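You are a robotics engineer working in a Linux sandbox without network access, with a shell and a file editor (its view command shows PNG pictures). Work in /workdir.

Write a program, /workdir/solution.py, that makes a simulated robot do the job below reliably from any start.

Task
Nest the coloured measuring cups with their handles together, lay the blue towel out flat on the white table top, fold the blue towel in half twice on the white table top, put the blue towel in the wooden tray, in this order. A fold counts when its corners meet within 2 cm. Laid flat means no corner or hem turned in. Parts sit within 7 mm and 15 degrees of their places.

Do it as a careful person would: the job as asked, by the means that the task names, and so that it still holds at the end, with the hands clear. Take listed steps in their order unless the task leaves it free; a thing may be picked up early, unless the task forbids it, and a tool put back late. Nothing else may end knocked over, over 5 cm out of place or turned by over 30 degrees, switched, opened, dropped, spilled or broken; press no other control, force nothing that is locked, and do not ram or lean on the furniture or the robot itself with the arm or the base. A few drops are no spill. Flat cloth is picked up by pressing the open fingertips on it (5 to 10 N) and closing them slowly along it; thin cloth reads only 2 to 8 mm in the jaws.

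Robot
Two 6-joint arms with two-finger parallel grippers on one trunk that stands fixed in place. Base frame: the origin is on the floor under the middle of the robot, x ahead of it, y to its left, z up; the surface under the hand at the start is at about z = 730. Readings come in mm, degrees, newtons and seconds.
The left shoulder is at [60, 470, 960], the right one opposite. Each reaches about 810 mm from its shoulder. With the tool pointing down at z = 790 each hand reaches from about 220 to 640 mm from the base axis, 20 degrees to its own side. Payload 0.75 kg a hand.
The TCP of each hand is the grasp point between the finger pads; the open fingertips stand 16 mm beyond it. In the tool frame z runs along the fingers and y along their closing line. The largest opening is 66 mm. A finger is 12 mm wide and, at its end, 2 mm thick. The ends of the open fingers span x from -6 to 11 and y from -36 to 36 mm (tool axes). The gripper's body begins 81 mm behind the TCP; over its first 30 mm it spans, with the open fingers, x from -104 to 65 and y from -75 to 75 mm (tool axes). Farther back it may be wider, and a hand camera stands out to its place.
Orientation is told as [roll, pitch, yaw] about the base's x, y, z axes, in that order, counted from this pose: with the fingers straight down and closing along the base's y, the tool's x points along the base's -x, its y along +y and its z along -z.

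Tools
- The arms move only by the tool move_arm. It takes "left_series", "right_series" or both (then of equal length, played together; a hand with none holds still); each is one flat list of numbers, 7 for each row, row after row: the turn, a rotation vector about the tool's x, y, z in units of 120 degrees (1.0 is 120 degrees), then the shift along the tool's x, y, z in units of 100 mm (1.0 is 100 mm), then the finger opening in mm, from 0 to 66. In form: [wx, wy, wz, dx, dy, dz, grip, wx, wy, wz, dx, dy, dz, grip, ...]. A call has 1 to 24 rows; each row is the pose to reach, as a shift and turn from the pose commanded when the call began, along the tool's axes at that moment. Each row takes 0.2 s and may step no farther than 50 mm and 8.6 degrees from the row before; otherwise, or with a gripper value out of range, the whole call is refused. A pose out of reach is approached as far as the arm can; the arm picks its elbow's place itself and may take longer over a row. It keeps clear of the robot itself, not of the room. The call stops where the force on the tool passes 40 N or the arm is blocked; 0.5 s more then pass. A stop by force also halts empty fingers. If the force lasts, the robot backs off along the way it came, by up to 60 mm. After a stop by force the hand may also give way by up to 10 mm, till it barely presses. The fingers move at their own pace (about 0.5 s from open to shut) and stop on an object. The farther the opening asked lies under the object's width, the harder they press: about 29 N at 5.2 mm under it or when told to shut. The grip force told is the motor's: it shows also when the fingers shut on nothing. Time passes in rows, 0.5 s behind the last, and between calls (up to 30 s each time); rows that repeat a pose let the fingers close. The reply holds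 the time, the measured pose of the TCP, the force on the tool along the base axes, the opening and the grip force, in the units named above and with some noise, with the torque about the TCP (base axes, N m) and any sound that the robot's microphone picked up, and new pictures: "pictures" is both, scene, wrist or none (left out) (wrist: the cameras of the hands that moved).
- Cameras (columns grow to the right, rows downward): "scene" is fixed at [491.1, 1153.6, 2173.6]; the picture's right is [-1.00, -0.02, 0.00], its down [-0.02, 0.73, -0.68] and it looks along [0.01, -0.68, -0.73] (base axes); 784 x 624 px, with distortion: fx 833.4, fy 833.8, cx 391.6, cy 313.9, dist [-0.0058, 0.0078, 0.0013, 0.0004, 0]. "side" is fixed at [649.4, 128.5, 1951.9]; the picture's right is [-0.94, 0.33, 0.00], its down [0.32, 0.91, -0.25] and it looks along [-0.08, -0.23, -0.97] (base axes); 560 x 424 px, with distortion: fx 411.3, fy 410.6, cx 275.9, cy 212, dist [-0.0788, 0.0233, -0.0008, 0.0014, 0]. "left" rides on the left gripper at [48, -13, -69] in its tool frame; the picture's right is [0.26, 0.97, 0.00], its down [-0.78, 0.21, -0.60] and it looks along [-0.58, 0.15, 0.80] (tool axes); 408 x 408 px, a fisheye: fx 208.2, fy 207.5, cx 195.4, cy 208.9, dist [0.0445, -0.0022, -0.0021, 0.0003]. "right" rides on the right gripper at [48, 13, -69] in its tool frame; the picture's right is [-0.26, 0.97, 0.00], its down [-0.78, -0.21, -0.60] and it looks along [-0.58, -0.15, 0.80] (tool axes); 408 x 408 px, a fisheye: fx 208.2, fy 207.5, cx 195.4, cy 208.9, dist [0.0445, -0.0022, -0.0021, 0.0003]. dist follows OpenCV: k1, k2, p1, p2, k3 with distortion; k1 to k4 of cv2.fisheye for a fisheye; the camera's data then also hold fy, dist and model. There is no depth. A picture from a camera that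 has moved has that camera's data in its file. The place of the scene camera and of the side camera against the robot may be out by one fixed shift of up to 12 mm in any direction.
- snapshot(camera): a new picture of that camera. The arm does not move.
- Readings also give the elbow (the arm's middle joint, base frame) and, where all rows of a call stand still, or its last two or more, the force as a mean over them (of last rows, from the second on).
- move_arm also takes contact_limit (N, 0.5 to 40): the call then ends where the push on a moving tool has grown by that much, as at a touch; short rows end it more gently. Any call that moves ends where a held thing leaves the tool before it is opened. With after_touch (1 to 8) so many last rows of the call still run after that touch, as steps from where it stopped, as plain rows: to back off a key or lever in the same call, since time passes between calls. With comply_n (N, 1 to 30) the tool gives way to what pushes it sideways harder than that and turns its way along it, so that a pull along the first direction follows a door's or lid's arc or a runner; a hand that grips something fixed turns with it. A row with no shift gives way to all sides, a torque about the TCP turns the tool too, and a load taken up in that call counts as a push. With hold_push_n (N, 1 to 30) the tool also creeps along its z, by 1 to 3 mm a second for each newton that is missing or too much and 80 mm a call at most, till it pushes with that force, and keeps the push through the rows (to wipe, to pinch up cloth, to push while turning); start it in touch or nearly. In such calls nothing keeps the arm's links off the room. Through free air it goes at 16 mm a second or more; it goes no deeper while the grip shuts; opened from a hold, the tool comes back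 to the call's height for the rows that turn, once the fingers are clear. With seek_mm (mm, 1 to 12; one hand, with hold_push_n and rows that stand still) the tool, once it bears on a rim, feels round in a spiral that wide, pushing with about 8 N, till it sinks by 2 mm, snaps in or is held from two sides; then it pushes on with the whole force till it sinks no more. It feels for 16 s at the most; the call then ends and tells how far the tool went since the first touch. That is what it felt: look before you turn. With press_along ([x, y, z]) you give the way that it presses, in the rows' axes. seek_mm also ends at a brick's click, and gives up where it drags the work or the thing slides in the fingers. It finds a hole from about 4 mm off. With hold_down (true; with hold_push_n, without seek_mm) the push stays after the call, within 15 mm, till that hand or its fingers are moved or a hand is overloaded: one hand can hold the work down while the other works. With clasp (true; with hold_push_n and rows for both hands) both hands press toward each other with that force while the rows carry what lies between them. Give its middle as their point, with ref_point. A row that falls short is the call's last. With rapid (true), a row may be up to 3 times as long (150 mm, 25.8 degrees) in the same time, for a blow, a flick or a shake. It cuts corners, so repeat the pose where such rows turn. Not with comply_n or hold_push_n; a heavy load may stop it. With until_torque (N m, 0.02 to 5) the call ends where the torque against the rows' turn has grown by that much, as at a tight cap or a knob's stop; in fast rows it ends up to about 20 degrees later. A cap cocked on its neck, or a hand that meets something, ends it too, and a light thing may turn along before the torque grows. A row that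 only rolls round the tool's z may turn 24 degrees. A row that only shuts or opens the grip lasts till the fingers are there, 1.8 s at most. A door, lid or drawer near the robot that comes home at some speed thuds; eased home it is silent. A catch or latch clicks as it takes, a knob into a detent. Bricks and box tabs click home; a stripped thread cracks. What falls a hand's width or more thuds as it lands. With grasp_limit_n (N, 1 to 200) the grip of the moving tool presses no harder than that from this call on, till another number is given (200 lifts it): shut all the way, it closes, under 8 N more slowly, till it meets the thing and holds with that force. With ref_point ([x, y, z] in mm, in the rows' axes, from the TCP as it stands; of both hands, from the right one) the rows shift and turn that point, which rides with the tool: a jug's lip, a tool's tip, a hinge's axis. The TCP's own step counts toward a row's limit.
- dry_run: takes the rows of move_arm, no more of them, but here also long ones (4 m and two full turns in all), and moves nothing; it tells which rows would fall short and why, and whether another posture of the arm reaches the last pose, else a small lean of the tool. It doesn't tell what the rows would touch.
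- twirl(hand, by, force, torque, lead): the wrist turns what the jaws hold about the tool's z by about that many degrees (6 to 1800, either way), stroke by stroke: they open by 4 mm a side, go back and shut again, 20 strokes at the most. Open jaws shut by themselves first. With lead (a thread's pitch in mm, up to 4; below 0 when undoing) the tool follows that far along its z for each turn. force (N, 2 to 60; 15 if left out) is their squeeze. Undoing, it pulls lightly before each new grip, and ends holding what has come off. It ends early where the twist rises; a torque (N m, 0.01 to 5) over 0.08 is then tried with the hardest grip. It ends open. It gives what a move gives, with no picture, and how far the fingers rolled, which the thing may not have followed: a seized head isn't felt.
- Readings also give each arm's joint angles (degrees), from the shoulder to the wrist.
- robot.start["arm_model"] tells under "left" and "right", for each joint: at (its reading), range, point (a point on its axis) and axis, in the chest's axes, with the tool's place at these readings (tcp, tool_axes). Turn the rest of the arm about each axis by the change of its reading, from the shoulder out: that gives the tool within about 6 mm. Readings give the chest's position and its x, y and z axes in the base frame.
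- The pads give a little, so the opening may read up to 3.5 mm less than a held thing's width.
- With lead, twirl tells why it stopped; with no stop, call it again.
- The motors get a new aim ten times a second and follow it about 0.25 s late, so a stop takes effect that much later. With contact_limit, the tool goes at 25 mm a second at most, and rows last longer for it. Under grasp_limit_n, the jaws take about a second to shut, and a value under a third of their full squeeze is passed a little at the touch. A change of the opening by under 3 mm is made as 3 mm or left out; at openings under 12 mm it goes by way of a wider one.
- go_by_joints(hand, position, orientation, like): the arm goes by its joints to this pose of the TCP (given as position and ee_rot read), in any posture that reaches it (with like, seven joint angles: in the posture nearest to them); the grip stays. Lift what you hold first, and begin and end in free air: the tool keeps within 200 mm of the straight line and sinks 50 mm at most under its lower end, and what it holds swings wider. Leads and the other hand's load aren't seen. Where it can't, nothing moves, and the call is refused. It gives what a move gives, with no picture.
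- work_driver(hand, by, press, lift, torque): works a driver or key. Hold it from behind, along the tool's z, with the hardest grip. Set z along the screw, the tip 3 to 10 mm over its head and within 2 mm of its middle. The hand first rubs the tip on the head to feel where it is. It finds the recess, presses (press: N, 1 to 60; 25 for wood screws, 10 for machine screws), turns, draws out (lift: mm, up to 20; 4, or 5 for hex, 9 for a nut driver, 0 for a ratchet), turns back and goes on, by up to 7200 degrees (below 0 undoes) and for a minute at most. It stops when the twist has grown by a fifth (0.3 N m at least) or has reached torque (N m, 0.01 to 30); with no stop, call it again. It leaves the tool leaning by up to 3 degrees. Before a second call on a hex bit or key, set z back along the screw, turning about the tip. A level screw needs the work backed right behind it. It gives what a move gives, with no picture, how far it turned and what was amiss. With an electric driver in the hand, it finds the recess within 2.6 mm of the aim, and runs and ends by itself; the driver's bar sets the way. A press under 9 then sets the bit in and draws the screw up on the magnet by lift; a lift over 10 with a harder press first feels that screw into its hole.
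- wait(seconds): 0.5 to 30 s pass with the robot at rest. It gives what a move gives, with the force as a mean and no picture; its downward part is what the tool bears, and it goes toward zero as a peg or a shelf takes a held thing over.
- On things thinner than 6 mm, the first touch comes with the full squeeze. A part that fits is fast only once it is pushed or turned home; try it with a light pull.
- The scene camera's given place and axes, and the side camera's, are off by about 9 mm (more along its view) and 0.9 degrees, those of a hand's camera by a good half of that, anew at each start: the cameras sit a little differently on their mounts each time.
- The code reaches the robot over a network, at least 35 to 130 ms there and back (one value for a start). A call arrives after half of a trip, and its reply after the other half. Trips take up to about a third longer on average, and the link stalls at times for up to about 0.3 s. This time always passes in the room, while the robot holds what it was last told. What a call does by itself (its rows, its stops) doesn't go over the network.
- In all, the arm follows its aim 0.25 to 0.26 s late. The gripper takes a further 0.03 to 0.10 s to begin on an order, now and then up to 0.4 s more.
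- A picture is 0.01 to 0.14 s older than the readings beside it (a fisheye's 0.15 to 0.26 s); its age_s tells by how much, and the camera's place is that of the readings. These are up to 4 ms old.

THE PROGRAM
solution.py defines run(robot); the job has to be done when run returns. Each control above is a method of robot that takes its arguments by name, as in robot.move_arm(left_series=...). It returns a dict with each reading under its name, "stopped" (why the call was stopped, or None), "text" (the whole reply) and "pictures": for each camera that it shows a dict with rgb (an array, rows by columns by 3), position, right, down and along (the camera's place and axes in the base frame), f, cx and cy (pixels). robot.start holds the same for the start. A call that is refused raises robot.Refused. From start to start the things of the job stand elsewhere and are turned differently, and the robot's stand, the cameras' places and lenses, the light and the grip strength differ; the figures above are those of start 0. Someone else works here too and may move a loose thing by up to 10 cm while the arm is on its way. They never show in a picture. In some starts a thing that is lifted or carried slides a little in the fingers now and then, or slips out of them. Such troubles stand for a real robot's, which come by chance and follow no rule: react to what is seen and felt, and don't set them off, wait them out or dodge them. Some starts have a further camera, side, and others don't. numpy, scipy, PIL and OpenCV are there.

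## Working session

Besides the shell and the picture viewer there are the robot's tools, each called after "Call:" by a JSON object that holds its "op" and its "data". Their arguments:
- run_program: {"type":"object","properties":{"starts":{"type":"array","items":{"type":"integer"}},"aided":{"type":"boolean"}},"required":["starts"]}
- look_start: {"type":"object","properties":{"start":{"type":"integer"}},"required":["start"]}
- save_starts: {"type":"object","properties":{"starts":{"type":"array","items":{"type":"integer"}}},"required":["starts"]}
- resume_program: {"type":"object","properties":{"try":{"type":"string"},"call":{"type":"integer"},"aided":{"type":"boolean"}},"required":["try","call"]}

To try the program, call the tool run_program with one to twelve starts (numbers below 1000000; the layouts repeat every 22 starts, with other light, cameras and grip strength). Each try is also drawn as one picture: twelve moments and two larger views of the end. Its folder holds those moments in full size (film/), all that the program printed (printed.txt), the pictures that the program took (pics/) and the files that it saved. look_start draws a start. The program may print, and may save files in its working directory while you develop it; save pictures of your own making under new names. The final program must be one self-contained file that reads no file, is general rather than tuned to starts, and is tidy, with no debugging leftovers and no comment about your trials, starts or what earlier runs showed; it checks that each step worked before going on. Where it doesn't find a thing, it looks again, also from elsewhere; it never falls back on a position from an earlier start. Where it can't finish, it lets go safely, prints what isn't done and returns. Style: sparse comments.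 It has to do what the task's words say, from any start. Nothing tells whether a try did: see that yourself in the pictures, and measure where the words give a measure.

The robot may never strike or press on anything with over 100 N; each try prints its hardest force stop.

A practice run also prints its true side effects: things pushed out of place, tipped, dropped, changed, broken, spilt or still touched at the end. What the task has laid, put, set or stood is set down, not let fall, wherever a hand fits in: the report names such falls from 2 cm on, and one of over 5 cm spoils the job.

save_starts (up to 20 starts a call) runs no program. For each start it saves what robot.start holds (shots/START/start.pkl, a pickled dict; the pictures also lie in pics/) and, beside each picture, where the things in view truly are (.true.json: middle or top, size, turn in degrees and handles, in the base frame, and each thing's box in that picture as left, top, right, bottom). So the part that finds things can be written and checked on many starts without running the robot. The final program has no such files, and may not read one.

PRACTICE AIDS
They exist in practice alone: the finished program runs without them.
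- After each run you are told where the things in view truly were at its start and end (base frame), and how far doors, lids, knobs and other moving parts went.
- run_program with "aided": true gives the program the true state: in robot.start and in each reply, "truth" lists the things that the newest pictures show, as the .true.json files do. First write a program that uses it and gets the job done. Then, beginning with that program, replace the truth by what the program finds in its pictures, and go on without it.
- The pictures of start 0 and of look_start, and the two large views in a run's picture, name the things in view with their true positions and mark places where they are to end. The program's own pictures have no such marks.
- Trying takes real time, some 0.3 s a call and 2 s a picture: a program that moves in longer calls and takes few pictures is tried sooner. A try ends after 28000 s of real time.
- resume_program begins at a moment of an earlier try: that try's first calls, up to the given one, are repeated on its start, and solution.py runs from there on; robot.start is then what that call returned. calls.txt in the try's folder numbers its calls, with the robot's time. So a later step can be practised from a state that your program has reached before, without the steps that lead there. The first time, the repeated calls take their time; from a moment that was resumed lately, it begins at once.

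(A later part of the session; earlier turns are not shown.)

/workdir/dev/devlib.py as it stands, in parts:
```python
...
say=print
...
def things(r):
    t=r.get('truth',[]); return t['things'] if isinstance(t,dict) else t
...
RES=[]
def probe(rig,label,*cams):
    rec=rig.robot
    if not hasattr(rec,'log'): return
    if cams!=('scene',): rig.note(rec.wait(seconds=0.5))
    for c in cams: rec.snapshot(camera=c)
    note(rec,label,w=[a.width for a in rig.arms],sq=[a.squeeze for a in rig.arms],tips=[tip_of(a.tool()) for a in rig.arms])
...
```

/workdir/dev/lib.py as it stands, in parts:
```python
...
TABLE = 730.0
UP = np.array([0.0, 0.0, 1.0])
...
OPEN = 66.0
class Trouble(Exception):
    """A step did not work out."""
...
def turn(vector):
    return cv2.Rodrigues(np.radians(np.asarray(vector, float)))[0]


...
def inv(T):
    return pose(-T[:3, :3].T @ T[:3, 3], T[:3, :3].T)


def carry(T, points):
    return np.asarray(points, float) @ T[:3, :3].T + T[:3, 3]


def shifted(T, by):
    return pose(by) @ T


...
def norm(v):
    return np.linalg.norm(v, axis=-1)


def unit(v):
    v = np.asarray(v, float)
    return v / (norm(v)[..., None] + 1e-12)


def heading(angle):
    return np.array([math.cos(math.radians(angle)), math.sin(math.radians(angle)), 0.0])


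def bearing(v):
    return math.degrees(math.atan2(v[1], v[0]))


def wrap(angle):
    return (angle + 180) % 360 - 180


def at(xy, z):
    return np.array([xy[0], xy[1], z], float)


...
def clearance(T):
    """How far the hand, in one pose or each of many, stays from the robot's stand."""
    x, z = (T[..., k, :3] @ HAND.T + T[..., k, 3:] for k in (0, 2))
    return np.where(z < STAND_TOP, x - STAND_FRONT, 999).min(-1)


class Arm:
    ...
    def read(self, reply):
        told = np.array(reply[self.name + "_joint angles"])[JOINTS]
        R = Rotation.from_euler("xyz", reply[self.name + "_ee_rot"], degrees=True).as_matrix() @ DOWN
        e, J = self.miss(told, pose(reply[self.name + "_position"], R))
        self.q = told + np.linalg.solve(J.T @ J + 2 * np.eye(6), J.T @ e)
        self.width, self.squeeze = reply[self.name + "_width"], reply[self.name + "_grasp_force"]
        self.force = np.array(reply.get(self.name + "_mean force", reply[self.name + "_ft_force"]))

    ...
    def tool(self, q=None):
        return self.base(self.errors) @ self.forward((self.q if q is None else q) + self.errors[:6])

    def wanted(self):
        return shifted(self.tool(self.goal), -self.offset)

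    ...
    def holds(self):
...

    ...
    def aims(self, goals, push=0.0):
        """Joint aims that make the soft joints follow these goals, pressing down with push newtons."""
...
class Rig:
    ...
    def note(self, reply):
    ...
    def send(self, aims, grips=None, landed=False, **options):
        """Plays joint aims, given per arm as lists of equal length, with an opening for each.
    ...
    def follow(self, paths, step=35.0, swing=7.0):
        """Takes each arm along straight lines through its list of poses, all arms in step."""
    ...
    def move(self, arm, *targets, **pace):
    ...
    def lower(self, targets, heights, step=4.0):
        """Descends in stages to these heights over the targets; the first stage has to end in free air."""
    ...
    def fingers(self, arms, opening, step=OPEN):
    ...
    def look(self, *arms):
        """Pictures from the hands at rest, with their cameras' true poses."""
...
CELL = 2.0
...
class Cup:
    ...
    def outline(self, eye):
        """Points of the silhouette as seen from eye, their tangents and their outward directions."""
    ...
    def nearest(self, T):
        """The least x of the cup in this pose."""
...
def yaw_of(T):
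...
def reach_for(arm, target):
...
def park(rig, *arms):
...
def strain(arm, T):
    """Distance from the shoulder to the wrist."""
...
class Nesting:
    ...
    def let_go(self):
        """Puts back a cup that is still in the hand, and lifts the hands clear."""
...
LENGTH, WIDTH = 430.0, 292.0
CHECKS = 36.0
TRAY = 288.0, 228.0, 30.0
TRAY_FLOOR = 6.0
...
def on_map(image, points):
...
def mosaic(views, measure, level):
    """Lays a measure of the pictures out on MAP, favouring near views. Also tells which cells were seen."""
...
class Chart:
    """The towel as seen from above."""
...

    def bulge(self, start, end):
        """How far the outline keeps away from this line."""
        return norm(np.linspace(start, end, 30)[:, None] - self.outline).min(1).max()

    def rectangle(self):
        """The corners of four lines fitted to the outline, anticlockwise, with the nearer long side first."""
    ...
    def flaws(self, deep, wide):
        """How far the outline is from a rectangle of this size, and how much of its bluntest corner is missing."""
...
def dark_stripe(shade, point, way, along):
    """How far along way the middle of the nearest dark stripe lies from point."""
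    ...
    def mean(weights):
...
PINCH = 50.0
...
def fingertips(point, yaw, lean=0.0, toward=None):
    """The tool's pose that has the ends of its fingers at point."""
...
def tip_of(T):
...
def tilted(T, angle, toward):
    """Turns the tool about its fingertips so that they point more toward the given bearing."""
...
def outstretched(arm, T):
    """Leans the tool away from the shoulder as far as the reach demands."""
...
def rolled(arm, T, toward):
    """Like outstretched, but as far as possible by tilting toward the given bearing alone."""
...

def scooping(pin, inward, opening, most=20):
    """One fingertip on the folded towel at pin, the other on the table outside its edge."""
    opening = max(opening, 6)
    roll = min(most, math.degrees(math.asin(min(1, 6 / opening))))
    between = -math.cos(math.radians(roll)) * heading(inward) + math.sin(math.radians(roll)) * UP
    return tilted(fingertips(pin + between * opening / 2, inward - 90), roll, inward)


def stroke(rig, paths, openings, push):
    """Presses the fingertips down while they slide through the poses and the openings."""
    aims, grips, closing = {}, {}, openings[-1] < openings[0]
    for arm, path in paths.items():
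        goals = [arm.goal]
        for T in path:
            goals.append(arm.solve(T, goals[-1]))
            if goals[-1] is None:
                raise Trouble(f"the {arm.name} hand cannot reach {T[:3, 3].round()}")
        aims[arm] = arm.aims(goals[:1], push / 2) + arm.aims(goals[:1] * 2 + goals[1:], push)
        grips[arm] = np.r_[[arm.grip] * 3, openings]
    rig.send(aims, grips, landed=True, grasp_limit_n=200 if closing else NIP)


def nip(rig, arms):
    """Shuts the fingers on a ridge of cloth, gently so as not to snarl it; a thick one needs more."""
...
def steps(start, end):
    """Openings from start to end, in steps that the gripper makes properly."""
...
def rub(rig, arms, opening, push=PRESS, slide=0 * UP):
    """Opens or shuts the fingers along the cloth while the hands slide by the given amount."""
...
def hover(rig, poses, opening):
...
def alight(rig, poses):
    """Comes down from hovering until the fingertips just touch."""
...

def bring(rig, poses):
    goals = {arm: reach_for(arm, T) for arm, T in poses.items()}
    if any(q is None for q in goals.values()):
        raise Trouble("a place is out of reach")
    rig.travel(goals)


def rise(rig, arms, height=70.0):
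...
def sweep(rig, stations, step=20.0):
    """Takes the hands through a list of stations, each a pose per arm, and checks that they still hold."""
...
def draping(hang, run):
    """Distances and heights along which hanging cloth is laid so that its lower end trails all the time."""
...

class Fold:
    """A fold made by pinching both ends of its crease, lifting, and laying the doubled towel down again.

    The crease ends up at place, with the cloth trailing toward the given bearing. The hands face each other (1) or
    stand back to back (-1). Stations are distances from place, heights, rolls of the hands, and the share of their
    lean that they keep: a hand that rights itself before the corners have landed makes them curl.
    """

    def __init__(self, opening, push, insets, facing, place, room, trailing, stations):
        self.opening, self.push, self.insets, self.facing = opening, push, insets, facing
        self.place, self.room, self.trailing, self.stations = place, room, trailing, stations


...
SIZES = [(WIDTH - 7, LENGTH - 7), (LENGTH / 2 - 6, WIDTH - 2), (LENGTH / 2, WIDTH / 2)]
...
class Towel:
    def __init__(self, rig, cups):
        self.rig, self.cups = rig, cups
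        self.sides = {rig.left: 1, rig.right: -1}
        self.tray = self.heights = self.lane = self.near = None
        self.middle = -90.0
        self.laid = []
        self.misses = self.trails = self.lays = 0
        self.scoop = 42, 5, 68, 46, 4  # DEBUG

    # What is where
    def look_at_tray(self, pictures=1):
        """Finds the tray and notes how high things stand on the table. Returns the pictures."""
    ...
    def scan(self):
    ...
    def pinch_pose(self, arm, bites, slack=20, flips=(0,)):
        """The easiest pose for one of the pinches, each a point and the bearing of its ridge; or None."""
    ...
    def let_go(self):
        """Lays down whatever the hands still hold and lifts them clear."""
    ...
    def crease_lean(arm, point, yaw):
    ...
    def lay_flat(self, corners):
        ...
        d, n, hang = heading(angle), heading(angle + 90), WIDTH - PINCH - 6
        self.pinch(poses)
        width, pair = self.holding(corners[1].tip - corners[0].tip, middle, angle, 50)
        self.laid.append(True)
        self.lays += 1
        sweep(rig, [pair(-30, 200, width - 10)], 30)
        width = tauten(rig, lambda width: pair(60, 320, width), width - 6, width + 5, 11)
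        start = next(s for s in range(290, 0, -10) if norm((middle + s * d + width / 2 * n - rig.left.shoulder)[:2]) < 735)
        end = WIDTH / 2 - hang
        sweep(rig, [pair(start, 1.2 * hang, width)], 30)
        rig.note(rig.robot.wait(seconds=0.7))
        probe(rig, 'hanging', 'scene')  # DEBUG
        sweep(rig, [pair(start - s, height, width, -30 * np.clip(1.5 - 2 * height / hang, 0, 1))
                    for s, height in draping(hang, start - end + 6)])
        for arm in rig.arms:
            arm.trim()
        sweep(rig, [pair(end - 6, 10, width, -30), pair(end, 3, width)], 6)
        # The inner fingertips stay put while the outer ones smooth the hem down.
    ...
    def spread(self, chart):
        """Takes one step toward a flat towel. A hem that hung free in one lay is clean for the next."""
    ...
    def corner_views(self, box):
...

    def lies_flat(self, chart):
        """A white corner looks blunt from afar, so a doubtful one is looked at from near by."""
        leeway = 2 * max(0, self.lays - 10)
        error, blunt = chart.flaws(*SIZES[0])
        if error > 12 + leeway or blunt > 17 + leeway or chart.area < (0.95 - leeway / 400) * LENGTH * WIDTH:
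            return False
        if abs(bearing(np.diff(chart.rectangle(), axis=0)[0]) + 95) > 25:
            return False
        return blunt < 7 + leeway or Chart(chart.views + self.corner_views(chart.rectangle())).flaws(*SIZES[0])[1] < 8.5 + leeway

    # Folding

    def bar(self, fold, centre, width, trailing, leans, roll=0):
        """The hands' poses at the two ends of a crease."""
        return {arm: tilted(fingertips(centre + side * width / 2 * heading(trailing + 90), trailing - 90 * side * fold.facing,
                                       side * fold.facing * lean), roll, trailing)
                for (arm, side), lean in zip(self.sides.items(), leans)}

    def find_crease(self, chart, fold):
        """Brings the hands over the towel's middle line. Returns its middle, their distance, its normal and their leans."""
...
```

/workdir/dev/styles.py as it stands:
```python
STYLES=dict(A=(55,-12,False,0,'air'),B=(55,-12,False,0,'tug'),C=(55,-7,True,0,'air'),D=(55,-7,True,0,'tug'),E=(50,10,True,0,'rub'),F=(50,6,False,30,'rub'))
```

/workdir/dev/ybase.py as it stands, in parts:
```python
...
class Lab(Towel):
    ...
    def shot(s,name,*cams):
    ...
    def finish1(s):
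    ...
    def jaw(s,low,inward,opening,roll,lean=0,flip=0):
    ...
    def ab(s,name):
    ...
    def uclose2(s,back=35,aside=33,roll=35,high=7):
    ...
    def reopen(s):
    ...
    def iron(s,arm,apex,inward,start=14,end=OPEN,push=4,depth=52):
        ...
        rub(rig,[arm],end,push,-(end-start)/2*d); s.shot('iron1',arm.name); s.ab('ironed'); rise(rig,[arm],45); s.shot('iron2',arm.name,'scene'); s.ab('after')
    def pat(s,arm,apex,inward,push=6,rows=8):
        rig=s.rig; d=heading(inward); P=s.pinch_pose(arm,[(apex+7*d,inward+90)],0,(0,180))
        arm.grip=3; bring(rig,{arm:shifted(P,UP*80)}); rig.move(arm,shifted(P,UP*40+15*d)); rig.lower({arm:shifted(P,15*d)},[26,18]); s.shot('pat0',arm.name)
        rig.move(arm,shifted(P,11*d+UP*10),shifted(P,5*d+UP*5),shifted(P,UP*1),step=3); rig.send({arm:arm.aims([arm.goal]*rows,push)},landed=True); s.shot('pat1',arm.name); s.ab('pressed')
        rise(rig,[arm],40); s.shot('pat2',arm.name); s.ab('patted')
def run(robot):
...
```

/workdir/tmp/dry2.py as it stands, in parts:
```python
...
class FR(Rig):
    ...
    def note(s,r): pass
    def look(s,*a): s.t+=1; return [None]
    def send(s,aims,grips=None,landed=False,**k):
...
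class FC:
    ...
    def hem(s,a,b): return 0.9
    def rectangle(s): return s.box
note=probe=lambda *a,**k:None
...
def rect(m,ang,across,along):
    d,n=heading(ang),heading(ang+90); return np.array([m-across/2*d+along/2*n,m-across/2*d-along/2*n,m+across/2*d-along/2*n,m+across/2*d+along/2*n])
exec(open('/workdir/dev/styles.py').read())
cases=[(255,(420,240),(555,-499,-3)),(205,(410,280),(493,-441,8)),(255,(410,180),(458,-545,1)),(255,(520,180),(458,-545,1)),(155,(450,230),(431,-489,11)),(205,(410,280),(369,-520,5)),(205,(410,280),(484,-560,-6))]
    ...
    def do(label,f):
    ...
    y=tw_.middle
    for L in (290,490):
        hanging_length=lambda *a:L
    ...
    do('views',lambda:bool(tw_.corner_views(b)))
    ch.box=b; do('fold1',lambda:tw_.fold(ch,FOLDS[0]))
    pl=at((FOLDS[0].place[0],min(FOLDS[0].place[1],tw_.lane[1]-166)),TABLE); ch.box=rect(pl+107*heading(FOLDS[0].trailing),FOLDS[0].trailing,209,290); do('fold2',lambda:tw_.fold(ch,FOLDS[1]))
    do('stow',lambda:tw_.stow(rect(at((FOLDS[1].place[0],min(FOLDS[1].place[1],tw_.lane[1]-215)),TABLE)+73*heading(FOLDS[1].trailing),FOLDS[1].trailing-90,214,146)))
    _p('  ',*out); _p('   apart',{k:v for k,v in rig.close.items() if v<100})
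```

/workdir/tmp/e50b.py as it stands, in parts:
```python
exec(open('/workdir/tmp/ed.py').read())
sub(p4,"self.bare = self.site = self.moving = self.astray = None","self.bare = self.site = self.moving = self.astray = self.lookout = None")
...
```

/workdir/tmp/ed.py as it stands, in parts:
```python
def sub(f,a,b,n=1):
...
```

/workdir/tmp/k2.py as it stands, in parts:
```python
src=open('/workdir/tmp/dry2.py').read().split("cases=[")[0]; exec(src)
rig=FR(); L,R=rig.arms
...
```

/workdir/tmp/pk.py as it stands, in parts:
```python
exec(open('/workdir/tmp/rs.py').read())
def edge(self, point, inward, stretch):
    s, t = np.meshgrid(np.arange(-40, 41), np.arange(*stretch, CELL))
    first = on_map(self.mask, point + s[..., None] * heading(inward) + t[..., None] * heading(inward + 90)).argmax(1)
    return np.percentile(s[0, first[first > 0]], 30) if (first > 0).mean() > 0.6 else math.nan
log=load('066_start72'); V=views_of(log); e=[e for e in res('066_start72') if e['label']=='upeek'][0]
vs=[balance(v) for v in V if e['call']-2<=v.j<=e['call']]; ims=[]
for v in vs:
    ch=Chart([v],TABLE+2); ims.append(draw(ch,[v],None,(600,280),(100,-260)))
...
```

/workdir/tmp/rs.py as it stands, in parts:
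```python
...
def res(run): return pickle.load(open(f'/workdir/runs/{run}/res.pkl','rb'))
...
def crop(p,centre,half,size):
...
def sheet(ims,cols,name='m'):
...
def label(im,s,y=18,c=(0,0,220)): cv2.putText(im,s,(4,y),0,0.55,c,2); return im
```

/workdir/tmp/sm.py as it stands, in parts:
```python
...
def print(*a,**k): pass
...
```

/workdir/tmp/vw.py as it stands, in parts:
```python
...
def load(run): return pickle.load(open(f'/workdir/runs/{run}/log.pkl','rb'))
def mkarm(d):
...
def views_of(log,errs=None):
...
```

View /workdir/tmp/m.png

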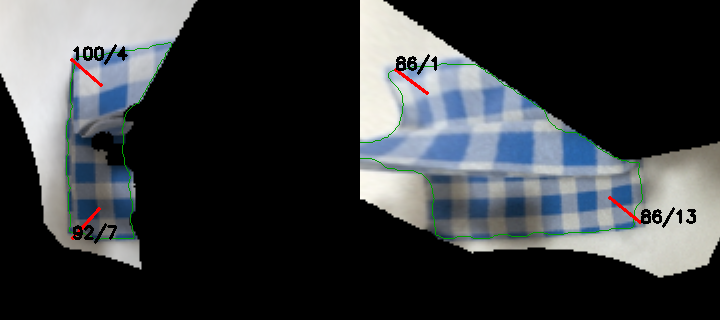

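```bash
cd /workdir && cat > tmp/k3.py <<'E'
exec(open('/workdir/tmp/rs.py').read())
log=load('055_start75'); L,R=[mkarm(a) for a in log[-1][2]['arms']]; say(L.limits, L.errors[:6])
for e in res('055_start75')[-8:]: say(e['label'],{k:v for k,v in e.items() if k in('box','e','ends','leans')})
for x in (255,266,280,295):
    for lean in (8,14,20,26):
        T=fingertips(np.array([x,-60,730.]),-5,lean); qs=[reach_for(L,shifted(T,UP*h)) for h in (0,80)]
        say(x,lean,round(strain(L,T)),round(clearance(T)),[None if q is None else q.round() for q in qs])
for x in (510,526,540):
    for lean in (20,26,36):
        T=fingertips(np.array([x,-78,730.]),175,-lean); qs=[reach_for(R,shifted(T,UP*h)) for h in (0,80)]
        say('R',x,lean,round(strain(R,T)),[None if q is None else q.round() for q in qs])
E
python3 tmp/k3.py; grep -a -B3 -m3 "_of_reach" runs/055_start75/dbg.txt | cut -c1-200
```

```text
[[-175.  175.]
 [-104.   70.]
 [   2.  178.]
 [-175.  175.]
 [-105.  126.]
 [-175.  175.]] [-1.2  0.1  0.5  3.4 -0.6 -0.8]
fold1 {'box': array([[ 274.8,  153.4,  730. ],
       [ 244.3, -275.6,  730. ],
       [ 528.7, -288.5,  730. ],
       [ 563.4,  130.7,  730. ]])}
crease {'ends': array([[277.6, -61.1, 730. ],
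       [528.1, -77.3, 730. ]]), 'box': array([[ 274.8,  153.4,  730. ],
       [ 244.3, -275.6,  730. ],
       [ 528.7, -288.5,  730. ],
       [ 563.4,  130.7,  730. ]]), 'leans': array([21, 24])}
trouble {'e': 'move stopped: out of reach'}
scan {}
folded {}
fold1 {'box': array([[ 274.9,  153.3,  730. ],
       [ 243.9, -275.2,  730. ],
       [ 528.6, -288.7,  730. ],
       [ 563.2,  130.7,  730. ]])}
crease {'ends': array([[277.4, -61. , 730. ],
       [528. , -77.2, 730. ]]), 'box': array([[ 274.9,  153.3,  730. ],
       [ 243.9, -275.2,  730. ],
       [ 528.6, -288.7,  730. ],
       [ 563.2,  130.7,  730. ]]), 'leans': array([21, 24])}
trouble {'e': 'move stopped: out of reach'}
255 8 554 -9 [array([ 74.,  57.,  59., -11.,  62.,  72.]), array([ 74.,  49.,  57., -11.,  71.,  71.])]
255 14 546 -16 [array([ 76.,  56.,  62., -19.,  58.,  78.]), array([ 76.,  48.,  61., -17.,  67.,  76.])]
255 20 539 -26 [array([ 78.,  55.,  65., -26.,  56.,  85.]), array([ 78.,  47.,  64., -24.,  64.,  81.])]
255 26 533 -38 [array([ 80.,  55.,  67., -34.,  55.,  92.]), array([ 80.,  46.,  67., -32.,  62.,  87.])]
266 8 557 2 [array([ 73.,  58.,  57., -11.,  62.,  71.]), array([ 73.,  50.,  56., -11.,  71.,  70.])]
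266 14 549 -5 [array([ 75.,  56.,  61., -18.,  59.,  77.]), array([ 75.,  48.,  60., -17.,  67.,  74.])]
266 20 542 -15 [array([ 77.,  55.,  64., -26.,  56.,  84.]), array([ 77.,  47.,  63., -24.,  64.,  80.])]
266 26 535 -27 [array([ 79.,  55.,  66., -34.,  55.,  91.]), array([ 79.,  47.,  66., -31.,  62.,  86.])]
280 8 562 16 [array([ 71.,  59.,  55., -11.,  63.,  69.]), array([ 71.,  52.,  53., -11.,  72.,  68.])]
280 14 553 9 [array([ 73.,  57.,  59., -18.,  59.,  75.]), array([ 73.,  49.,  58., -17.,  68.,  73.])]
280 20 545 -1 [array([ 76.,  56.,  62., -26.,  56.,  82.]), array([ 76.,  48.,  62., -24.,  65.,  78.])]
280 26 539 -13 [array([ 78.,  56.,  65., -34.,  55.,  89.]), array([ 78.,  47.,  65., -31.,  62.,  84.])]
295 8 567 31 [array([ 70.,  60.,  52., -11.,  65.,  68.]), array([ 70.,  53.,  50., -11.,  73.,  66.])]
295 14 558 24 [array([ 72.,  58.,  57., -18.,  60.,  73.]), array([ 72.,  51.,  55., -17.,  69.,  71.])]
295 20 550 14 [array([ 74.,  57.,  61., -25.,  57.,  80.]), array([ 74.,  49.,  60., -24.,  65.,  76.])]
295 26 542 2 [array([ 76.,  56.,  64., -34.,  55.,  87.]), array([ 76.,  48.,  63., -31.,  62.,  83.])]
R 510 20 548 [array([  46.,   57.,   61.,  -18.,   53., -119.]), array([  46.,   49.,   60.,  -16.,   61., -122.])]
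R 510 26 536 [array([  47.,   56.,   66.,  -27.,   48., -110.]), array([  48.,   47.,   66.,  -24.,   55., -115.])]
R 510 36 519 [array([ 50.,  55.,  73., -45.,  43., -92.]), array([  50.,   45.,   74.,  -39.,   49., -100.])]
R 526 20 559 [array([  45.,   60.,   56.,  -17.,   55., -121.]), array([  45.,   52.,   55.,  -15.,   63., -124.])]
R 526 26 546 [array([  46.,   58.,   62.,  -26.,   49., -113.]), array([  46.,   50.,   61.,  -23.,   57., -118.])]
R 526 36 529 [array([ 49.,  56.,  69., -44.,  44., -95.]), array([  49.,   47.,   70.,  -38.,   50., -103.])]
R 540 20 569 [array([  44.,   62.,   51.,  -16.,   57., -123.]), array([  44.,   55.,   50.,  -15.,   65., -126.])]
R 540 26 556 [array([  45.,   60.,   57.,  -25.,   51., -115.]), array([  45.,   52.,   57.,  -22.,   59., -120.])]
R 540 36 538 [array([ 48.,  58.,  65., -42.,  45., -98.]), array([  48.,   49.,   66.,  -37.,   51., -106.])]
   flaws [432.8 283.9 420.7 293.9] 5 [4. 5. 5. 4.] [ 2.  1. -1.  3.]
   flaws [431.1 291.4 420.5 293.6] 7 [0. 7. 0. 5.] [ 1.  3. -0.  2.]
move stopped: out of reach
## !_of_reach 521 808 open 1.0 top 740.0 sides (436, 297, 427, 294) diag (527, 520) [[233, -278, 731], [264, 157, 731], [560, 135, 739], [527, -291, 737]]
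   flaws [432.4 283.6 420.3 293.3] 5 [4. 5. 6. 3.] [ 2.  1. -2.  3.]
   flaws [432.4 283.6 420.3 293.3] 5 [4. 5. 6. 3.] [ 2.  1. -2.  3.]
move stopped: out of reach
## !_of_reach 539 831 open 1.0 top 740.0 sides (436, 297, 427, 294) diag (527, 520) [[233, -278, 731], [264, 157, 731], [560, 135, 739], [527, -291, 737]]
   flaws [433.3 287.1 421.8 293.4] 5 [4. 7. 4. 4.] [ 2.  3. -0.  2.]
   flaws [433.3 287.1 421.8 293.4] 5 [4. 7. 4. 4.] [ 2.  3. -0.  2.]
move stopped: out of reach
## !_of_reach 557 854 open 1.0 top 740.0 sides (436, 297, 427, 294) diag (527, 520) [[233, -278, 731], [264, 157, 731], [560, 135, 739], [527, -291, 737]]
```

```bash
cd /workdir && cp -r src tmp/src_before_fold2 && cat tmp/ed.py && cat > tmp/edit1.py <<'E'
exec(open('/workdir/tmp/ed.py').read())
# ---- p5
sub(p5,'''    def bulge(self, start, end):''','''    def edge(self, point, inward, stretch):
        """How far inward from point the cloth begins, over a stretch counted to the left; 0 if that is not seen."""
        s, t = np.meshgrid(np.arange(-40, 41), np.arange(*stretch, CELL))
        first = on_map(self.mask, point + s[..., None] * heading(inward) + t[..., None] * heading(inward + 90)).argmax(1)
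        return np.percentile(s[0, first[first > 0]], 30) if (first > 0).mean() > 0.6 else 0.0

    def bulge(self, start, end):''')
# ---- p6
between(p6,'def scooping(','def stroke(','''def jaws(outer, inward, opening, roll, lean=0.0):
    """The tool's pose with one fingertip at outer and the other inward of it, raised by the roll."""
    between = math.cos(math.radians(roll)) * heading(inward) + math.sin(math.radians(roll)) * UP
    return tilted(fingertips(outer + between * opening / 2, inward - 90, lean), roll, inward)


def astride(pin, inward, opening, thickness, lean=0.0):
    """One fingertip on the folded towel at pin, the other on the table outside its edge."""
    roll = math.degrees(math.asin(min(0.37, thickness / opening)))
    return jaws(pin - opening * math.cos(math.radians(roll)) * heading(inward), inward, opening, roll, lean)


''')
sub(p6,'''def bring(rig, poses):''','''def scoop(rig, arm, pin, inward, opening, thickness):
    """Takes a crease: one fingertip holds the towel down at pin while the other slides under it."""
    openings = steps(opening, 5 + 1.5 * thickness)
    lean = next((lean for lean in range(0, 40, 3) if strain(arm, astride(pin, inward, openings[-1], thickness, lean)) < 570), 40)
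    start = {arm: astride(pin, inward, opening, thickness, lean)}
    hover(rig, start, opening)
    alight(rig, start)
    stroke(rig, {arm: [shifted(astride(pin, inward, opening, thickness, lean), UP * 2) for opening in openings]}, openings, 4)
    nip(rig, [arm])
    if not arm.holds():
        raise Trouble("the crease did not come between the fingers")
    return lean


def bring(rig, poses):''')
# ---- p7
between(p7,'class Fold:','SIZES =','''# Stations of the first fold: distance from the crease's place, height, roll of the hands, share of their lean.
FIRST_FOLD = [(190, 230, 10, 1), (270, 225, 15, 1), (250, 202, 15, 1), (215, 190, 15, 1), (185, 173, 15, 1),
              (140, 140, 20, 0.85), (70, 70, 22, 0.5), (20, 10, 25, 0.25)]
FIRST_WAY, SECOND_WAY = 8.0, -15.0
''')
sub(p7,'''        self.scoop = 42, 5, 68, 46, 4  # DEBUG
''','')
sub(p7,'end = WIDTH / 2 - hang\n','end = WIDTH / 2 - hang + 11\n')
s=open(p7).read(); s=s[:s.index('    # Folding\n')]+'''    def pat(self, box):
        """Strokes the two far corners outward and presses them down, since pinches leave them standing up."""
        rig, poses, inward = self.rig, {}, {}
        for arm, k in zip(rig.arms, (3, 2)):
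            inward[arm] = unit(unit(box[k - 1] - box[k]) + unit(box[k - 3] - box[k]))
            T = self.pinch_pose(arm, [(box[k] + 8 * inward[arm], bearing(inward[arm]) + 90)], 0, (0, 180))
            if T is not None:
                poses[arm] = shifted(T, 14 * at(T[:2, 2], 0))
        if poses:
            def inside(s, height):
                return {arm: shifted(T, s * inward[arm] + UP * height) for arm, T in poses.items()}

            hover(rig, inside(30, 0), 3)
            rig.lower(inside(30, 0), [22, 12, 7])
            rig.follow({arm: [inside(*point)[arm] for point in ((8, 5), (0, 1))] for arm in poses}, step=4)
            rig.send({arm: arm.aims([arm.goal] * 6, 6) for arm in poses}, landed=True)
            rise(rig, list(poses))

    # The first fold

    def bar(self, centre, width, trailing, leans, roll=0):
        """The hands' poses at the two ends of a crease, facing each other."""
        return {arm: tilted(fingertips(centre + side * width / 2 * heading(trailing + 90), trailing - 90 * side, side * lean), roll, trailing)
                for (arm, side), lean in zip(self.sides.items(), leans)}

    def find_crease(self, chart):
        """Brings the hands over the towel's middle line. Returns its middle, their distance, its normal and their leans."""
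        rig, box = self.rig, chart.rectangle()
        edges = np.array([box[0] + box[1], box[2] + box[3]]) / 2
        along = unit(edges[1] - edges[0])
        aside = np.cross(UP, along)
        stripe = math.copysign(7, dark_stripe(chart.shade, edges.mean(0) - 35 * along, aside, along))
        for inset in range(18, 52, 3):
            ends = edges + np.outer([inset, -18], along)
            leans = np.array([self.crease_lean(arm, end, bearing(along)) for arm, end in zip(rig.arms, ends)])
            leans[0] = max(leans[0], leans[1] - 3)
            if clearance(fingertips(ends[0], bearing(along), leans[0])) > 2:
                break
        width = norm(ends[1] - ends[0])
        # The checks, seen from near by, mark the middle line more finely than the outline does.
        hover(rig, self.bar(ends.mean(0), width, bearing(aside), leans), PINCH)
        shade = mosaic(rig.look(*rig.arms), blueness, TABLE + 2)[0]
        shifts = np.array([dark_stripe(shade, end, aside, way * along) for end, way in zip(ends, (1, -1))]) - stripe
        ends += np.outer(((shifts + CHECKS / 2) % CHECKS - CHECKS / 2).clip(-9, 9), aside)
        note(rig.robot, 'crease', ends=ends, shifts=shifts, stripe=stripe, box=box, leans=leans)  # DEBUG
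        return ends.mean(0), width, bearing(ends[1] - ends[0]) + 90, leans

    def pinch_crease(self, poses):
        rig = self.rig
        alight(rig, poses)
        rub(rig, rig.arms, 11, 6)
        nip(rig, rig.arms)
        if not all(arm.holds() and arm.width < 15 for arm in rig.arms):
            rub(rig, rig.arms, PINCH, 6)
            rise(rig, rig.arms)
            raise Trouble("the crease did not come up between the fingers")

    def fold_once(self, chart):
        """Pinches both ends of the middle line, lifts it, and lays the doubled towel down with the crease nearest."""
        rig, d = self.rig, heading(FIRST_WAY)
        middle, width, lying, leans = self.find_crease(chart)
        self.pinch_crease(self.bar(middle, width, lying, leans))
        place = np.array([350, min(-135, self.lane[1] - 260), TABLE])
        stations = [(middle + UP * h, width + wider, lying, leans, 0) for h, wider in ((10, 0), (40, 2), (218, 4))]
        stations += [(place + s * d + UP * height, width + 4, FIRST_WAY if k else (lying + FIRST_WAY) / 2, share * leans, roll)
                     for k, (s, height, roll, share) in enumerate(FIRST_FOLD)]
        stations = [{arm: rolled(arm, T, station[2]) for arm, T in self.bar(*station).items()} for station in stations]
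        sweep(rig, stations[:5])
        sweep(rig, stations[5:], 15)
        rig.fingers(rig.arms, 24)
        rig.follow({arm: [outstretched(arm, shifted(T, UP * height - s * d)) for s, height in ((22, 14), (34, 70))]
                    for arm, T in stations[-1].items()}, step=15)

    # The second fold

    def take_side(self, box):
        """Takes the halved towel by its left side. The right hand lifts the crease so that the left one gets under both layers."""
        rig, left, right = self.rig, self.rig.left, self.rig.right
        along, hinge = unit(box[3] - box[0]), unit(box[3] - box[1])
        inward = bearing(along) - 90
        pin = box[0] + 20 * heading(inward) + 22 * along

        def page(*angles):
            tips = [box[3] + turn(angle * hinge) @ (pin - box[3]) + 3 * UP for angle in angles]
            sweep(rig, [{right: outstretched(right, tilted(fingertips(tip, inward), 22, inward + 90))} for tip in tips], 15)

        def under(depth, height, opening=OPEN):
            return jaws(box[3] - 35 * along + depth * heading(inward) + UP * height, inward, opening, 35)

        scoop(rig, right, pin, inward + 90, 40, 4)
        page(5, 25, 45, 70)
        left.grip = OPEN
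        bring(rig, {left: under(-40, 85)})
        rig.move(left, under(-22, 50))
        rig.lower({left: under(-12, 3)}, [22, 10, 1])
        probe(rig, 'out', 'left')  # DEBUG
        rig.move(left, under(26, 3), step=6)
        page(50, 30)
        openings = steps(OPEN, 8)
        stroke(rig, {left: [under(26, 4, opening) for opening in openings]}, openings, 0)
        nip(rig, [left])
        probe(rig, 'bite', 'left', 'scene')  # DEBUG
        if not left.holds():
            raise Trouble("the open corner did not come between the fingers")
        return inward

    def side_held(self, tip, height, way, roll, width, higher=14.0, ahead=0.0):
        """The hands' poses on the side that they hold, by the left fingertips; the right hand is higher and ahead by so much."""
        tips = at(tip, TABLE + height) + np.array([0 * UP, UP * higher + ahead * heading(way) - width * heading(way + 90)])
        poses = [tilted(fingertips(tips[0], way - 90), roll, way), tilted(fingertips(tips[1], way), 22 if way < -40 else 15, way + 90)]
        return {arm: outstretched(arm, T) if way < -40 else rolled(arm, T, way) for arm, T in zip(self.rig.arms, poses)}

    def fold_again(self, box):
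        """Hangs the halved towel by one side, lays it out away from the robot, and brings that side back onto the other."""
        rig, left, right = self.rig, self.rig.left, self.rig.right
        way, d, n, hang = SECOND_WAY, heading(SECOND_WAY), heading(SECOND_WAY + 90), WIDTH - 25
        inward = self.take_side(box)
        held, aslant = tip_of(left.wanted()), heading(inward) - 0.8 * heading(inward + 90)
        width = min(170, norm(box[3] - box[0]) - 41)
        corner = np.array([385, min(10, self.lane[1] - 100), TABLE])
        start = corner - 55 * d - 25 * n
        sweep(rig, [self.side_held(held + s * aslant, height, inward + twist, roll, width - slack, higher)
                    for s, height, twist, roll, slack, higher in ((5, 95, 3, 30, 8, 0), (25, 180, 15, 20, 3, 7), (50, hang + 30, 35, 10, 0, 14))])
        sweep(rig, [self.side_held(start + s * d, hang + height, way - twist, 10, width) for s, height, twist in ((60, 45, 20), (0, 40, 0))], 14)
        probe(rig, 'uhang', 'scene')  # DEBUG
        path = [(start + s * d, height, 10, 14, 0) for s, height in draping(hang, hang + 35)[:6]]
        path += [(corner + s * d - 33 * n, *rest) for s, *rest in ((145, 105, 17, 10, -4), (98, 78, 25, 7, -8), (72, 62, 25, 5, -10))]
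        sweep(rig, [self.side_held(tip, height, way, roll, width, *rest) for tip, height, roll, *rest in path], 14)
        charts = [Chart([view], TABLE + 2) for view in rig.look(left, right)]
        guess = corner  # DEBUG
        corner = corner + d * charts[0].edge(corner, way, (-65, -25))
        corner = corner - n * charts[0].edge(corner, way - 90, (6, 36))
        ahead = np.clip(charts[1].edge(corner, way, (-185, -145)), -15, 15) - 12
        note(rig.robot, 'upeek', guess=guess, corner=corner, ahead=ahead, tips=[tip_of(a.tool()) for a in rig.arms])  # DEBUG
        *above, end = [self.side_held(corner + s * d - 33 * n, height, way, 35, width, 0, ahead) for s, height in ((53, 32), (41, 20), (41, 7))]
        sweep(rig, above, 12)
        rig.lower(end, [6, 1])
        probe(rig, 'uclosed', 'scene')  # DEBUG
        rig.fingers([right], 24)
        rig.move(right, *[outstretched(right, shifted(end[right], UP * height - s * n)) for s, height in ((3, 16), (14, 40), (30, 90))], step=10)
        rig.move(left, shifted(end[left], UP * 4))
        rig.fingers([left], 14)
        rig.move(left, *[outstretched(left, shifted(end[left], UP * height - s * d)) for s, height in ((25, 10), (40, 30), (40, 80))], step=10)

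    # Stowing

    def stow(self, box):
        """Takes the folded towel by its last crease and draws it, with its open end trailing, into the tray."""
        rig, arm, depth, span, height = self.rig, self.rig.right, 34, 54, 65
        park(rig, rig.left)
        self.look_at_tray()
        sides = [(box[k] + box[k + 1], bearing(box[k + 1] - box[k]) - 90) for k in (0, 2)]
        ends, first = max(sides, key=lambda side: heading(side[1]) @ heading(-50))
        last = wrap(yaw_of(self.tray)) - 90
        pin = ends / 2 - depth * heading(first)
        lean = scoop(rig, arm, pin, first + 180, 54, 6)
        probe(rig, 'taken', 'right', 'scene')  # DEBUG
        # The trailing part follows a curve, and the hand keeps ahead of it along the tangent.
        a, b = pin - (span + 23) * heading(first), at(self.tray[:2, 3], TABLE) - 26 * heading(last)
        t = np.linspace(0, 1, 40)[:, None]
        curve = (1 - t)**3 * a + 3 * t * (1 - t)**2 * (a + 70 * heading(first)) + 3 * t**2 * (1 - t) * (b - 170 * heading(last)) + t**3 * b
        path = [(pin, 12, first)] + [(p + span * way, height, bearing(way)) for p, way in zip(curve, unit(np.gradient(curve, axis=0)))]
        path += [(b + (span + s) * heading(last), h, last) for s, h in ((11, 40), (23, TRAY_FLOOR + 10))]
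        stations = [{arm: rolled(arm, tilted(fingertips(at(p, TABLE + h), way + 90, lean), 20, way + 180), way + 180)} for p, h, way in path]
        sweep(rig, stations, 15)
        probe(rig, 'landed', 'scene')  # DEBUG
        rig.fingers([arm], 20)
        rig.move(arm, *[outstretched(arm, shifted(stations[-1][arm], UP * h + s * heading(last))) for s, h in ((8, 10), (18, 35), (22, 90))], step=10)

    def stowed(self):
        """Tells whether the towel lies folded within the tray."""
        chart = Chart(self.look_at_tray(2), TABLE + TRAY_FLOOR + 5)
        inside = chart.whole and (np.abs(carry(inv(self.tray), chart.outline)[:, :2]) < np.array(TRAY[:2]) / 2 - 3).all()
        return inside and self.folded(chart, 2)

    @staticmethod
    def folded(chart, folds):
        error, blunt = chart.flaws(*SIZES[folds])
        return error < 15 and blunt < 17

    def survey(self):
        if self.tray is None:
            self.look_at_tray()
        chart = self.scan()
        if not chart.whole:
            chart = Chart(chart.views + self.look_at_tray(2))
        if not chart.found:
            raise Trouble("the towel is not to be seen")
        return chart

    def finish(self):
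        """Looks at the towel and takes the next step, until it is stowed. If a fold turns out badly, it is spread anew."""
        folds, tries = None, 0
        for _ in range(70):
            try:
                chart = self.survey()
                on_table = not on_map(self.heights, chart.outline[None]).any()
                stages = (folds + 1, folds) if on_table and folds is not None else ()
                reached = next((stage for stage in stages if 0 < stage < 3 and self.folded(chart, stage)), None)
                if reached is None and on_table and self.lies_flat(chart, 8):
                    self.pat(chart.rectangle())
                    chart = self.survey()
                    reached = 0 if self.lies_flat(chart) else None
                tries = tries + 1 if reached == folds else 0
                folds = reached if tries < 3 else None
                if folds is None:
                    self.spread(chart)
                elif folds == 0:
                    self.laid = []
                    self.fold_once(chart)
                elif folds == 1:
                    self.fold_again(chart.rectangle())
                else:
                    self.stow(chart.rectangle())
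                    if self.stowed():
                        return
            except Trouble as trouble:
                print(trouble)
                self.let_go()
        raise Trouble("the towel is not folded in the tray")
'''
open(p7,'w').write(s)
between(p7,'    def lies_flat(self, chart):','    def pat(','''    def lies_flat(self, chart, roughly=0):
        """A white corner looks blunt from afar, so a doubtful one is looked at from near by."""
        leeway = roughly + 2 * max(0, self.lays - 10)
        error, blunt = chart.flaws(*SIZES[0])
        if error > 12 + leeway or blunt > 17 + leeway or chart.area < (0.95 - leeway / 400) * LENGTH * WIDTH:
            return False
        if abs(bearing(np.diff(chart.rectangle(), axis=0)[0]) + 95) > 25:
            return False
        if roughly or blunt < 7 + leeway:
            return True
        return Chart(chart.views + self.corner_views(chart.rectangle())).flaws(*SIZES[0])[1] < 8.5 + leeway

''')
E
python3 tmp/edit1.py && python3 build.py dev/ybase.py && cat build.py
```

```text
def sub(f,a,b,n=1):
    s=open(f).read(); assert s.count(a)>=1,(f,a); open(f,'w').write(s.replace(a,b) if n==0 else s.replace(a,b,n))
def between(f,a,b,new):
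    s=open(f).read(); i=s.index(a); j=s.index(b,i) if b else len(s); open(f,'w').write(s[:i]+new+s[j:])
p1,p2,p3,p4,p5,p6,p7=['/workdir/src/'+n+'.py' for n in 'p1_geom p2_arm p3_sight p4_cups p5_cloth p6_hands p7_towel'.split()]
import sys,glob
parts=sorted(glob.glob('/workdir/src/p*.py'))
dev=len(sys.argv)>1
if dev: parts=[p for p in parts if 'p9' not in p or '+' in sys.argv]
src=''.join(open(p).read() for p in parts)
if dev: src+=open('/workdir/dev/devlib.py').read()+open(sys.argv[1]).read()
else: src=''.join(l for l in src.splitlines(True) if '# DEBUG' not in l)
open('/workdir/solution.py','w').write(src.rstrip()+'\n')
open('/workdir/dev/lib.py','w').write(''.join(open(p).read() for p in sorted(glob.glob('/workdir/src/p*.py'))))
```

```bash
cd /workdir && python3 - <<'E'
s=open('tmp/dry2.py').read()
i=s.index("    ch.box=b; do('fold1'"); j=s.index("    _p('  ',*out)")
s=s[:i]+'''    do('pat',lambda:tw_.pat(b))
    ch.box=b; do('fold1',lambda:tw_.fold_once(ch))
    pl=at((352,min(-135,tw_.lane[1]-260)),TABLE); do('fold2',lambda:tw_.fold_again(rect(pl+107*heading(FIRST_WAY),FIRST_WAY,212,290)))
    c=np.array([385,min(10,tw_.lane[1]-100),TABLE]); do('stow',lambda:tw_.stow(rect(c+69*heading(SECOND_WAY)-106*heading(SECOND_WAY+90),SECOND_WAY,138,212)))
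'''+s[j:]
s=s.replace("    def rectangle(s)","    def edge(s,*a): return 0\n    def rectangle(s)").replace("def look(s,*a): s.t+=1; return [None]","def look(s,*a): s.t+=1; return [None]*len(a)")
s=s.replace("    for L in (290,490):","    for L in (290,490)[:2*ALL]:").replace("exec(open('/workdir/dev/styles.py').read())","ALL='all' in sys.argv")
open('tmp/dry2.py','w').write(s)
E
time python3 tmp/dry2.py 2>&1 | cut -c1-220
```

```text
== 255 (420, 240) (555, -499, -3) mid -98.0 site (array([440., -75., 730.]), 0)
     ! near left tip [355. 126. 742.] wrist [461. 125. 929.] q [ 40.  53.  70.  22.  79. -54.] step 7 touch True
   rough1:34 rough2:34 near:34 far:32 views:10 pat:16 fold1:30 fold2:65 stow:33
   apart {'scan': 39, 'fold1': 33, 'fold2': 10}
== 205 (410, 280) (493, -441, 8) mid -55.0 site (array([430., -65., 730.]), 0)
   rough1:34 rough2:31 near:34 far:32 views:10 pat:13 fold1:31 fold2:65 stow:33
   apart {'scan': 37, 'fold1': 26, 'fold2': 10}
== 255 (410, 180) (458, -545, 1) mid -130.0 site (array([ 440., -110.,  730.]), -4)
     ! near left tip [372.  94. 746.] wrist [473.  91. 936.] q [ 42.  59.  57.  21.  84. -54.] step 8 touch True
   rough1:34 rough2:34 near:34 far:35 views:10 pat:16 fold1:30 fold2:65 stow:34
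   apart {'scan': 42, 'fold1': 37, 'fold2': 9}
== 255 (520, 180) (458, -545, 1) mid -130.0 site (array([ 460., -115.,  730.]), -12)
     ! near left tip [422.  97. 747.] wrist [491. 108. 950.] q [ 39.  58.  56.  17.  77. -66.] step 5 touch True
   rough1:32 rough2:34 near:33 far:0NO views:10 pat:16 fold1:30 fold2:65 stow:34
   apart {'scan': 41, 'fold1': 37, 'fold2': 9}
== 155 (450, 230) (431, -489, 11) mid -89.0 site (array([420., -75., 730.]), -4)
   rough1:34 rough2:31 near:34 far:32 views:10 pat:16 fold1:30 fold2:65 stow:34
   apart {'scan': 35, 'fold1': 26, 'fold2': 10}
== 205 (410, 280) (369, -520, 5) mid -87.0 site (array([420., -75., 730.]), -4)
   rough1:34 rough2:34 near:34 far:32 views:10 pat:16 fold1:30 fold2:65 stow:34
   apart {'scan': 35, 'fold1': 26, 'fold2': 10}
== 205 (410, 280) (484, -560, -6) mid -90.0 site (array([420., -75., 730.]), -4)
   rough1:34 rough2:34 near:34 far:32 views:10 pat:16 fold1:30 fold2:65 stow:33
   apart {'scan': 35, 'fold1': 27, 'fold2': 10}
real	0m28.103s
user	0m27.714s
sys	0m0.556s
```

```bash
cd /workdir && python3 - <<'E'
exec(open('/workdir/tmp/ed.py').read())
f='/workdir/dev/ybase.py'
between(f,"        s.find_crease=lambda","    def jaw(","        s.find_crease=lambda *a:(ends.mean(0),norm(ends[1]-ends[0]),bearing(ends[1]-ends[0])+90,cr['leans']); s.pinch_crease=lambda *a:None\n        s.fold_once(None); del s.find_crease,s.pinch_crease\n")
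between(f,"    def jaw(","    def ab(","")
between(f,"    def uclose2(","    def reopen(","")
between(f,"    def iron(","def run(robot)","")
open('tmp/q/17.todo','w').write('''# 055_start72 427
T.finish1(); ch=T.scan(); T.ab('half'); say(ch.flaws(*SIZES[1]),ch.rectangle()[:,:2].round().tolist())
T.fold_again(ch.rectangle()); ch=T.scan(); T.ab('quarter'); say(ch.flaws(*SIZES[2]),ch.rectangle()[:,:2].round().tolist()); T.shot('quarter','scene')
T.stow(ch.rectangle()); say(T.stowed()); T.ab('stowed'); T.shot('end','scene','right')
for e in RES: e['label'] in('upeek','bite','uclosed','taken','landed') and say(e['label'],{k:v for k,v in e.items() if k in('guess','corner','ahead','tips','w')},e['o'] and carry(T.G,e['o']['own_corners']).round().tolist())
''')
E
python3 build.py dev/ybase.py; grep -n "CUP_KINDS" -A4 src/p3_sight.py | head -8
```

```text
5:CUP_KINDS = [("red", 59.85, 46.6, -12, 9, 0.40), ("orange", 44.9, 45.9, 10, 31, 0.62),
6-             ("yellow", 41.2, 45.4, 35, 60, 0.40), ("green", 35.1, 44.6, 95, 160, 0.25),
7-             ("teal", 30.5, 44.0, 165, 201, 0.30), ("pink", 26.05, 42.9, 305, 347, 0.22),
8-             ("purple", 19.45, 42.4, 235, 290, 0.28)]
9-HANDLE = 50.0
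```

Call:
{"op": "resume_program", "data": {"try": "055_start72", "call": 427, "aided": true}}

```text
start 72: the program ran to its end; ended at 744 s after 95 calls; force stops 0; side effects: none; picture: runs/070_start72/film.png
truly, at the start (base frame, mm): plastic measure middle [520.0, 187.0, 753.0], turned 2.0 degrees; plastic measure middle [644.0, -54.0, 753.0], turned -12.0 degrees; plastic measure middle [290.0, 296.0, 753.0], turned 106.0 degrees; plastic measure middle [330.0, 135.0, 752.0], turned -177.0 degrees; plastic measure middle [539.0, 321.0, 752.0], turned -12.0 degrees; plastic measure middle [375.0, 22.0, 752.0], turned -179.0 degrees; plastic measure middle [256.0, -59.0, 751.0], turned -8.0 degrees; blue towel middle [467.0, -225.0, 763.0], its own corners [[522.0, -235.0, 731.0], [405.0, -333.0, 731.0], [485.0, -299.0, 757.0], [450.0, -86.0, 731.0]], 19% lying open; white table top top [545.0, -140.0, 730.0], turned 90.0 degrees; wooden tray top [414.0, -475.0, 736.0], turned -94.0 degrees
truly, at the end (base frame, mm): plastic measure middle [432.0, 303.0, 753.0], turned 58.0 degrees; plastic measure middle [434.0, 304.0, 757.0], turned 58.0 degrees; plastic measure middle [433.0, 304.0, 761.0], turned 58.0 degrees; plastic measure middle [429.0, 303.0, 764.0], turned 60.0 degrees; plastic measure middle [428.0, 304.0, 768.0], turned 57.0 degrees; plastic measure middle [427.0, 305.0, 771.0], turned 55.0 degrees; plastic measure middle [429.0, 304.0, 775.0], turned 58.0 degrees; blue towel middle [414.0, -457.0, 742.0], its own corners [[510.0, -377.0, 756.0], [515.0, -415.0, 742.0], [513.0, -377.0, 740.0], [506.0, -377.0, 753.0]], 27% lying open; white table top top [545.0, -140.0, 730.0], turned 90.0 degrees; wooden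 tray top [414.0, -475.0, 736.0], turned -94.0 degrees; wooden tray middle [414.0, -475.0, 745.0], turned -94.0 degrees
half 620 q 304 [[542, 50, 1], [546, 44, 2], [590, -250, 1], [566, -227, 1]] tips [[492, 90, 236], [487, -245, 232]] [65.7, 65.5] top 744.0
(np.float64(11.107535812965118), np.float64(12.067425689198156)) [[339.0, 11.0], [379.0, -279.0], [592.0, -246.0], [548.0, 47.0]]
quarter 695 q 18 [[367, -33, 18], [371, -31, 16], [368, -32, 1], [367, -44, 14]] tips [[491, 92, 234], [488, -249, 233]] [66.0, 65.6] top 755.0
(np.float64(81.02414617662575), np.float64(7.610286737380769)) [[362.0, -29.0], [356.0, -241.0], [498.0, -255.0], [512.0, -41.0]]
False
stowed 741 q 41 [[509, -378, 26], [514, -416, 12], [512, -378, 10], [505, -378, 23]] tips [[297, 329, 253], [503, -479, 275]] [66.0, 65.8] top 767.0
bite {'w': [3.3, 2.6], 'tips': [array([520.7,  10.2, 741. ]), array([378.4, -14.1, 800.3])]} [[547.0, 41.0, 760.0], [549.0, 32.0, 767.0], [590.0, -246.0, 731.0], [566.0, -223.0, 731.0]]
upeek {'guess': array([385.,  10., 730.]), 'corner': array([385.9, -28.5, 730. ]), 'ahead': np.float64(3.0), 'tips': [array([441.3, -41.5, 789.8]), array([ 392.3, -202.1,  797.8])]} [[427.0, -6.0, 812.0], [439.0, -7.0, 818.0], [376.0, -33.0, 731.0], [377.0, -46.0, 745.0]]
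uclosed {'w': [3.4, 2.6], 'tips': [array([415.4, -72.8, 738.9]), array([ 378.9, -234.9,  739.3])]} [[399.0, -37.0, 760.0], [406.0, -37.0, 764.0], [390.0, -34.0, 731.0], [390.0, -48.0, 745.0]]
taken {'w': [66.0, 2.3], 'tips': [array([296.9, 329.1, 982. ]), array([ 477.4, -149. ,  734.5])]} [[355.0, -29.0, 748.0], [369.0, -35.0, 741.0], [356.0, -28.0, 731.0], [355.0, -40.0, 744.0]]
landed {'w': [66.0, 2.3], 'tips': [array([296.7, 329.2, 982.7]), array([ 412.1, -533. ,  754.8])]} [[509.0, -378.0, 756.0], [513.0, -416.0, 742.0], [512.0, -378.0, 741.0], [505.0, -378.0, 753.0]]
clock 1970 2307
```

```bash
cd /workdir && python3 - <<'E'
exec(open('/workdir/tmp/y.py').read().split("if __name__")[0])
r='070_start72'; log=load(r); ims=[]
V={v.j:v for v in views_of(log)}
for j,(n,k,x) in enumerate(log):
    if n!='snapshot': continue
    p=x['pictures'][k['camera']]; o=[t for t in things(x) if 'towel' in t['name']]
    if k['camera']=='scene': ims.append(label(crop(p,o[0]['centre'] if o else (420,-90,760),85,300),str(j)))
    elif j not in V: pass
    else:
        a=V[j].arm
        if tip_of(a.tool())[2]<900 or j>len(log)-8: ims.append(label(np.ascontiguousarray(cv2.resize(p['rgb'][...,::-1],(300,300),interpolation=cv2.INTER_AREA)),str(j)+k['camera']))
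sheet(ims,6)
E
```

```text
(no output)
```

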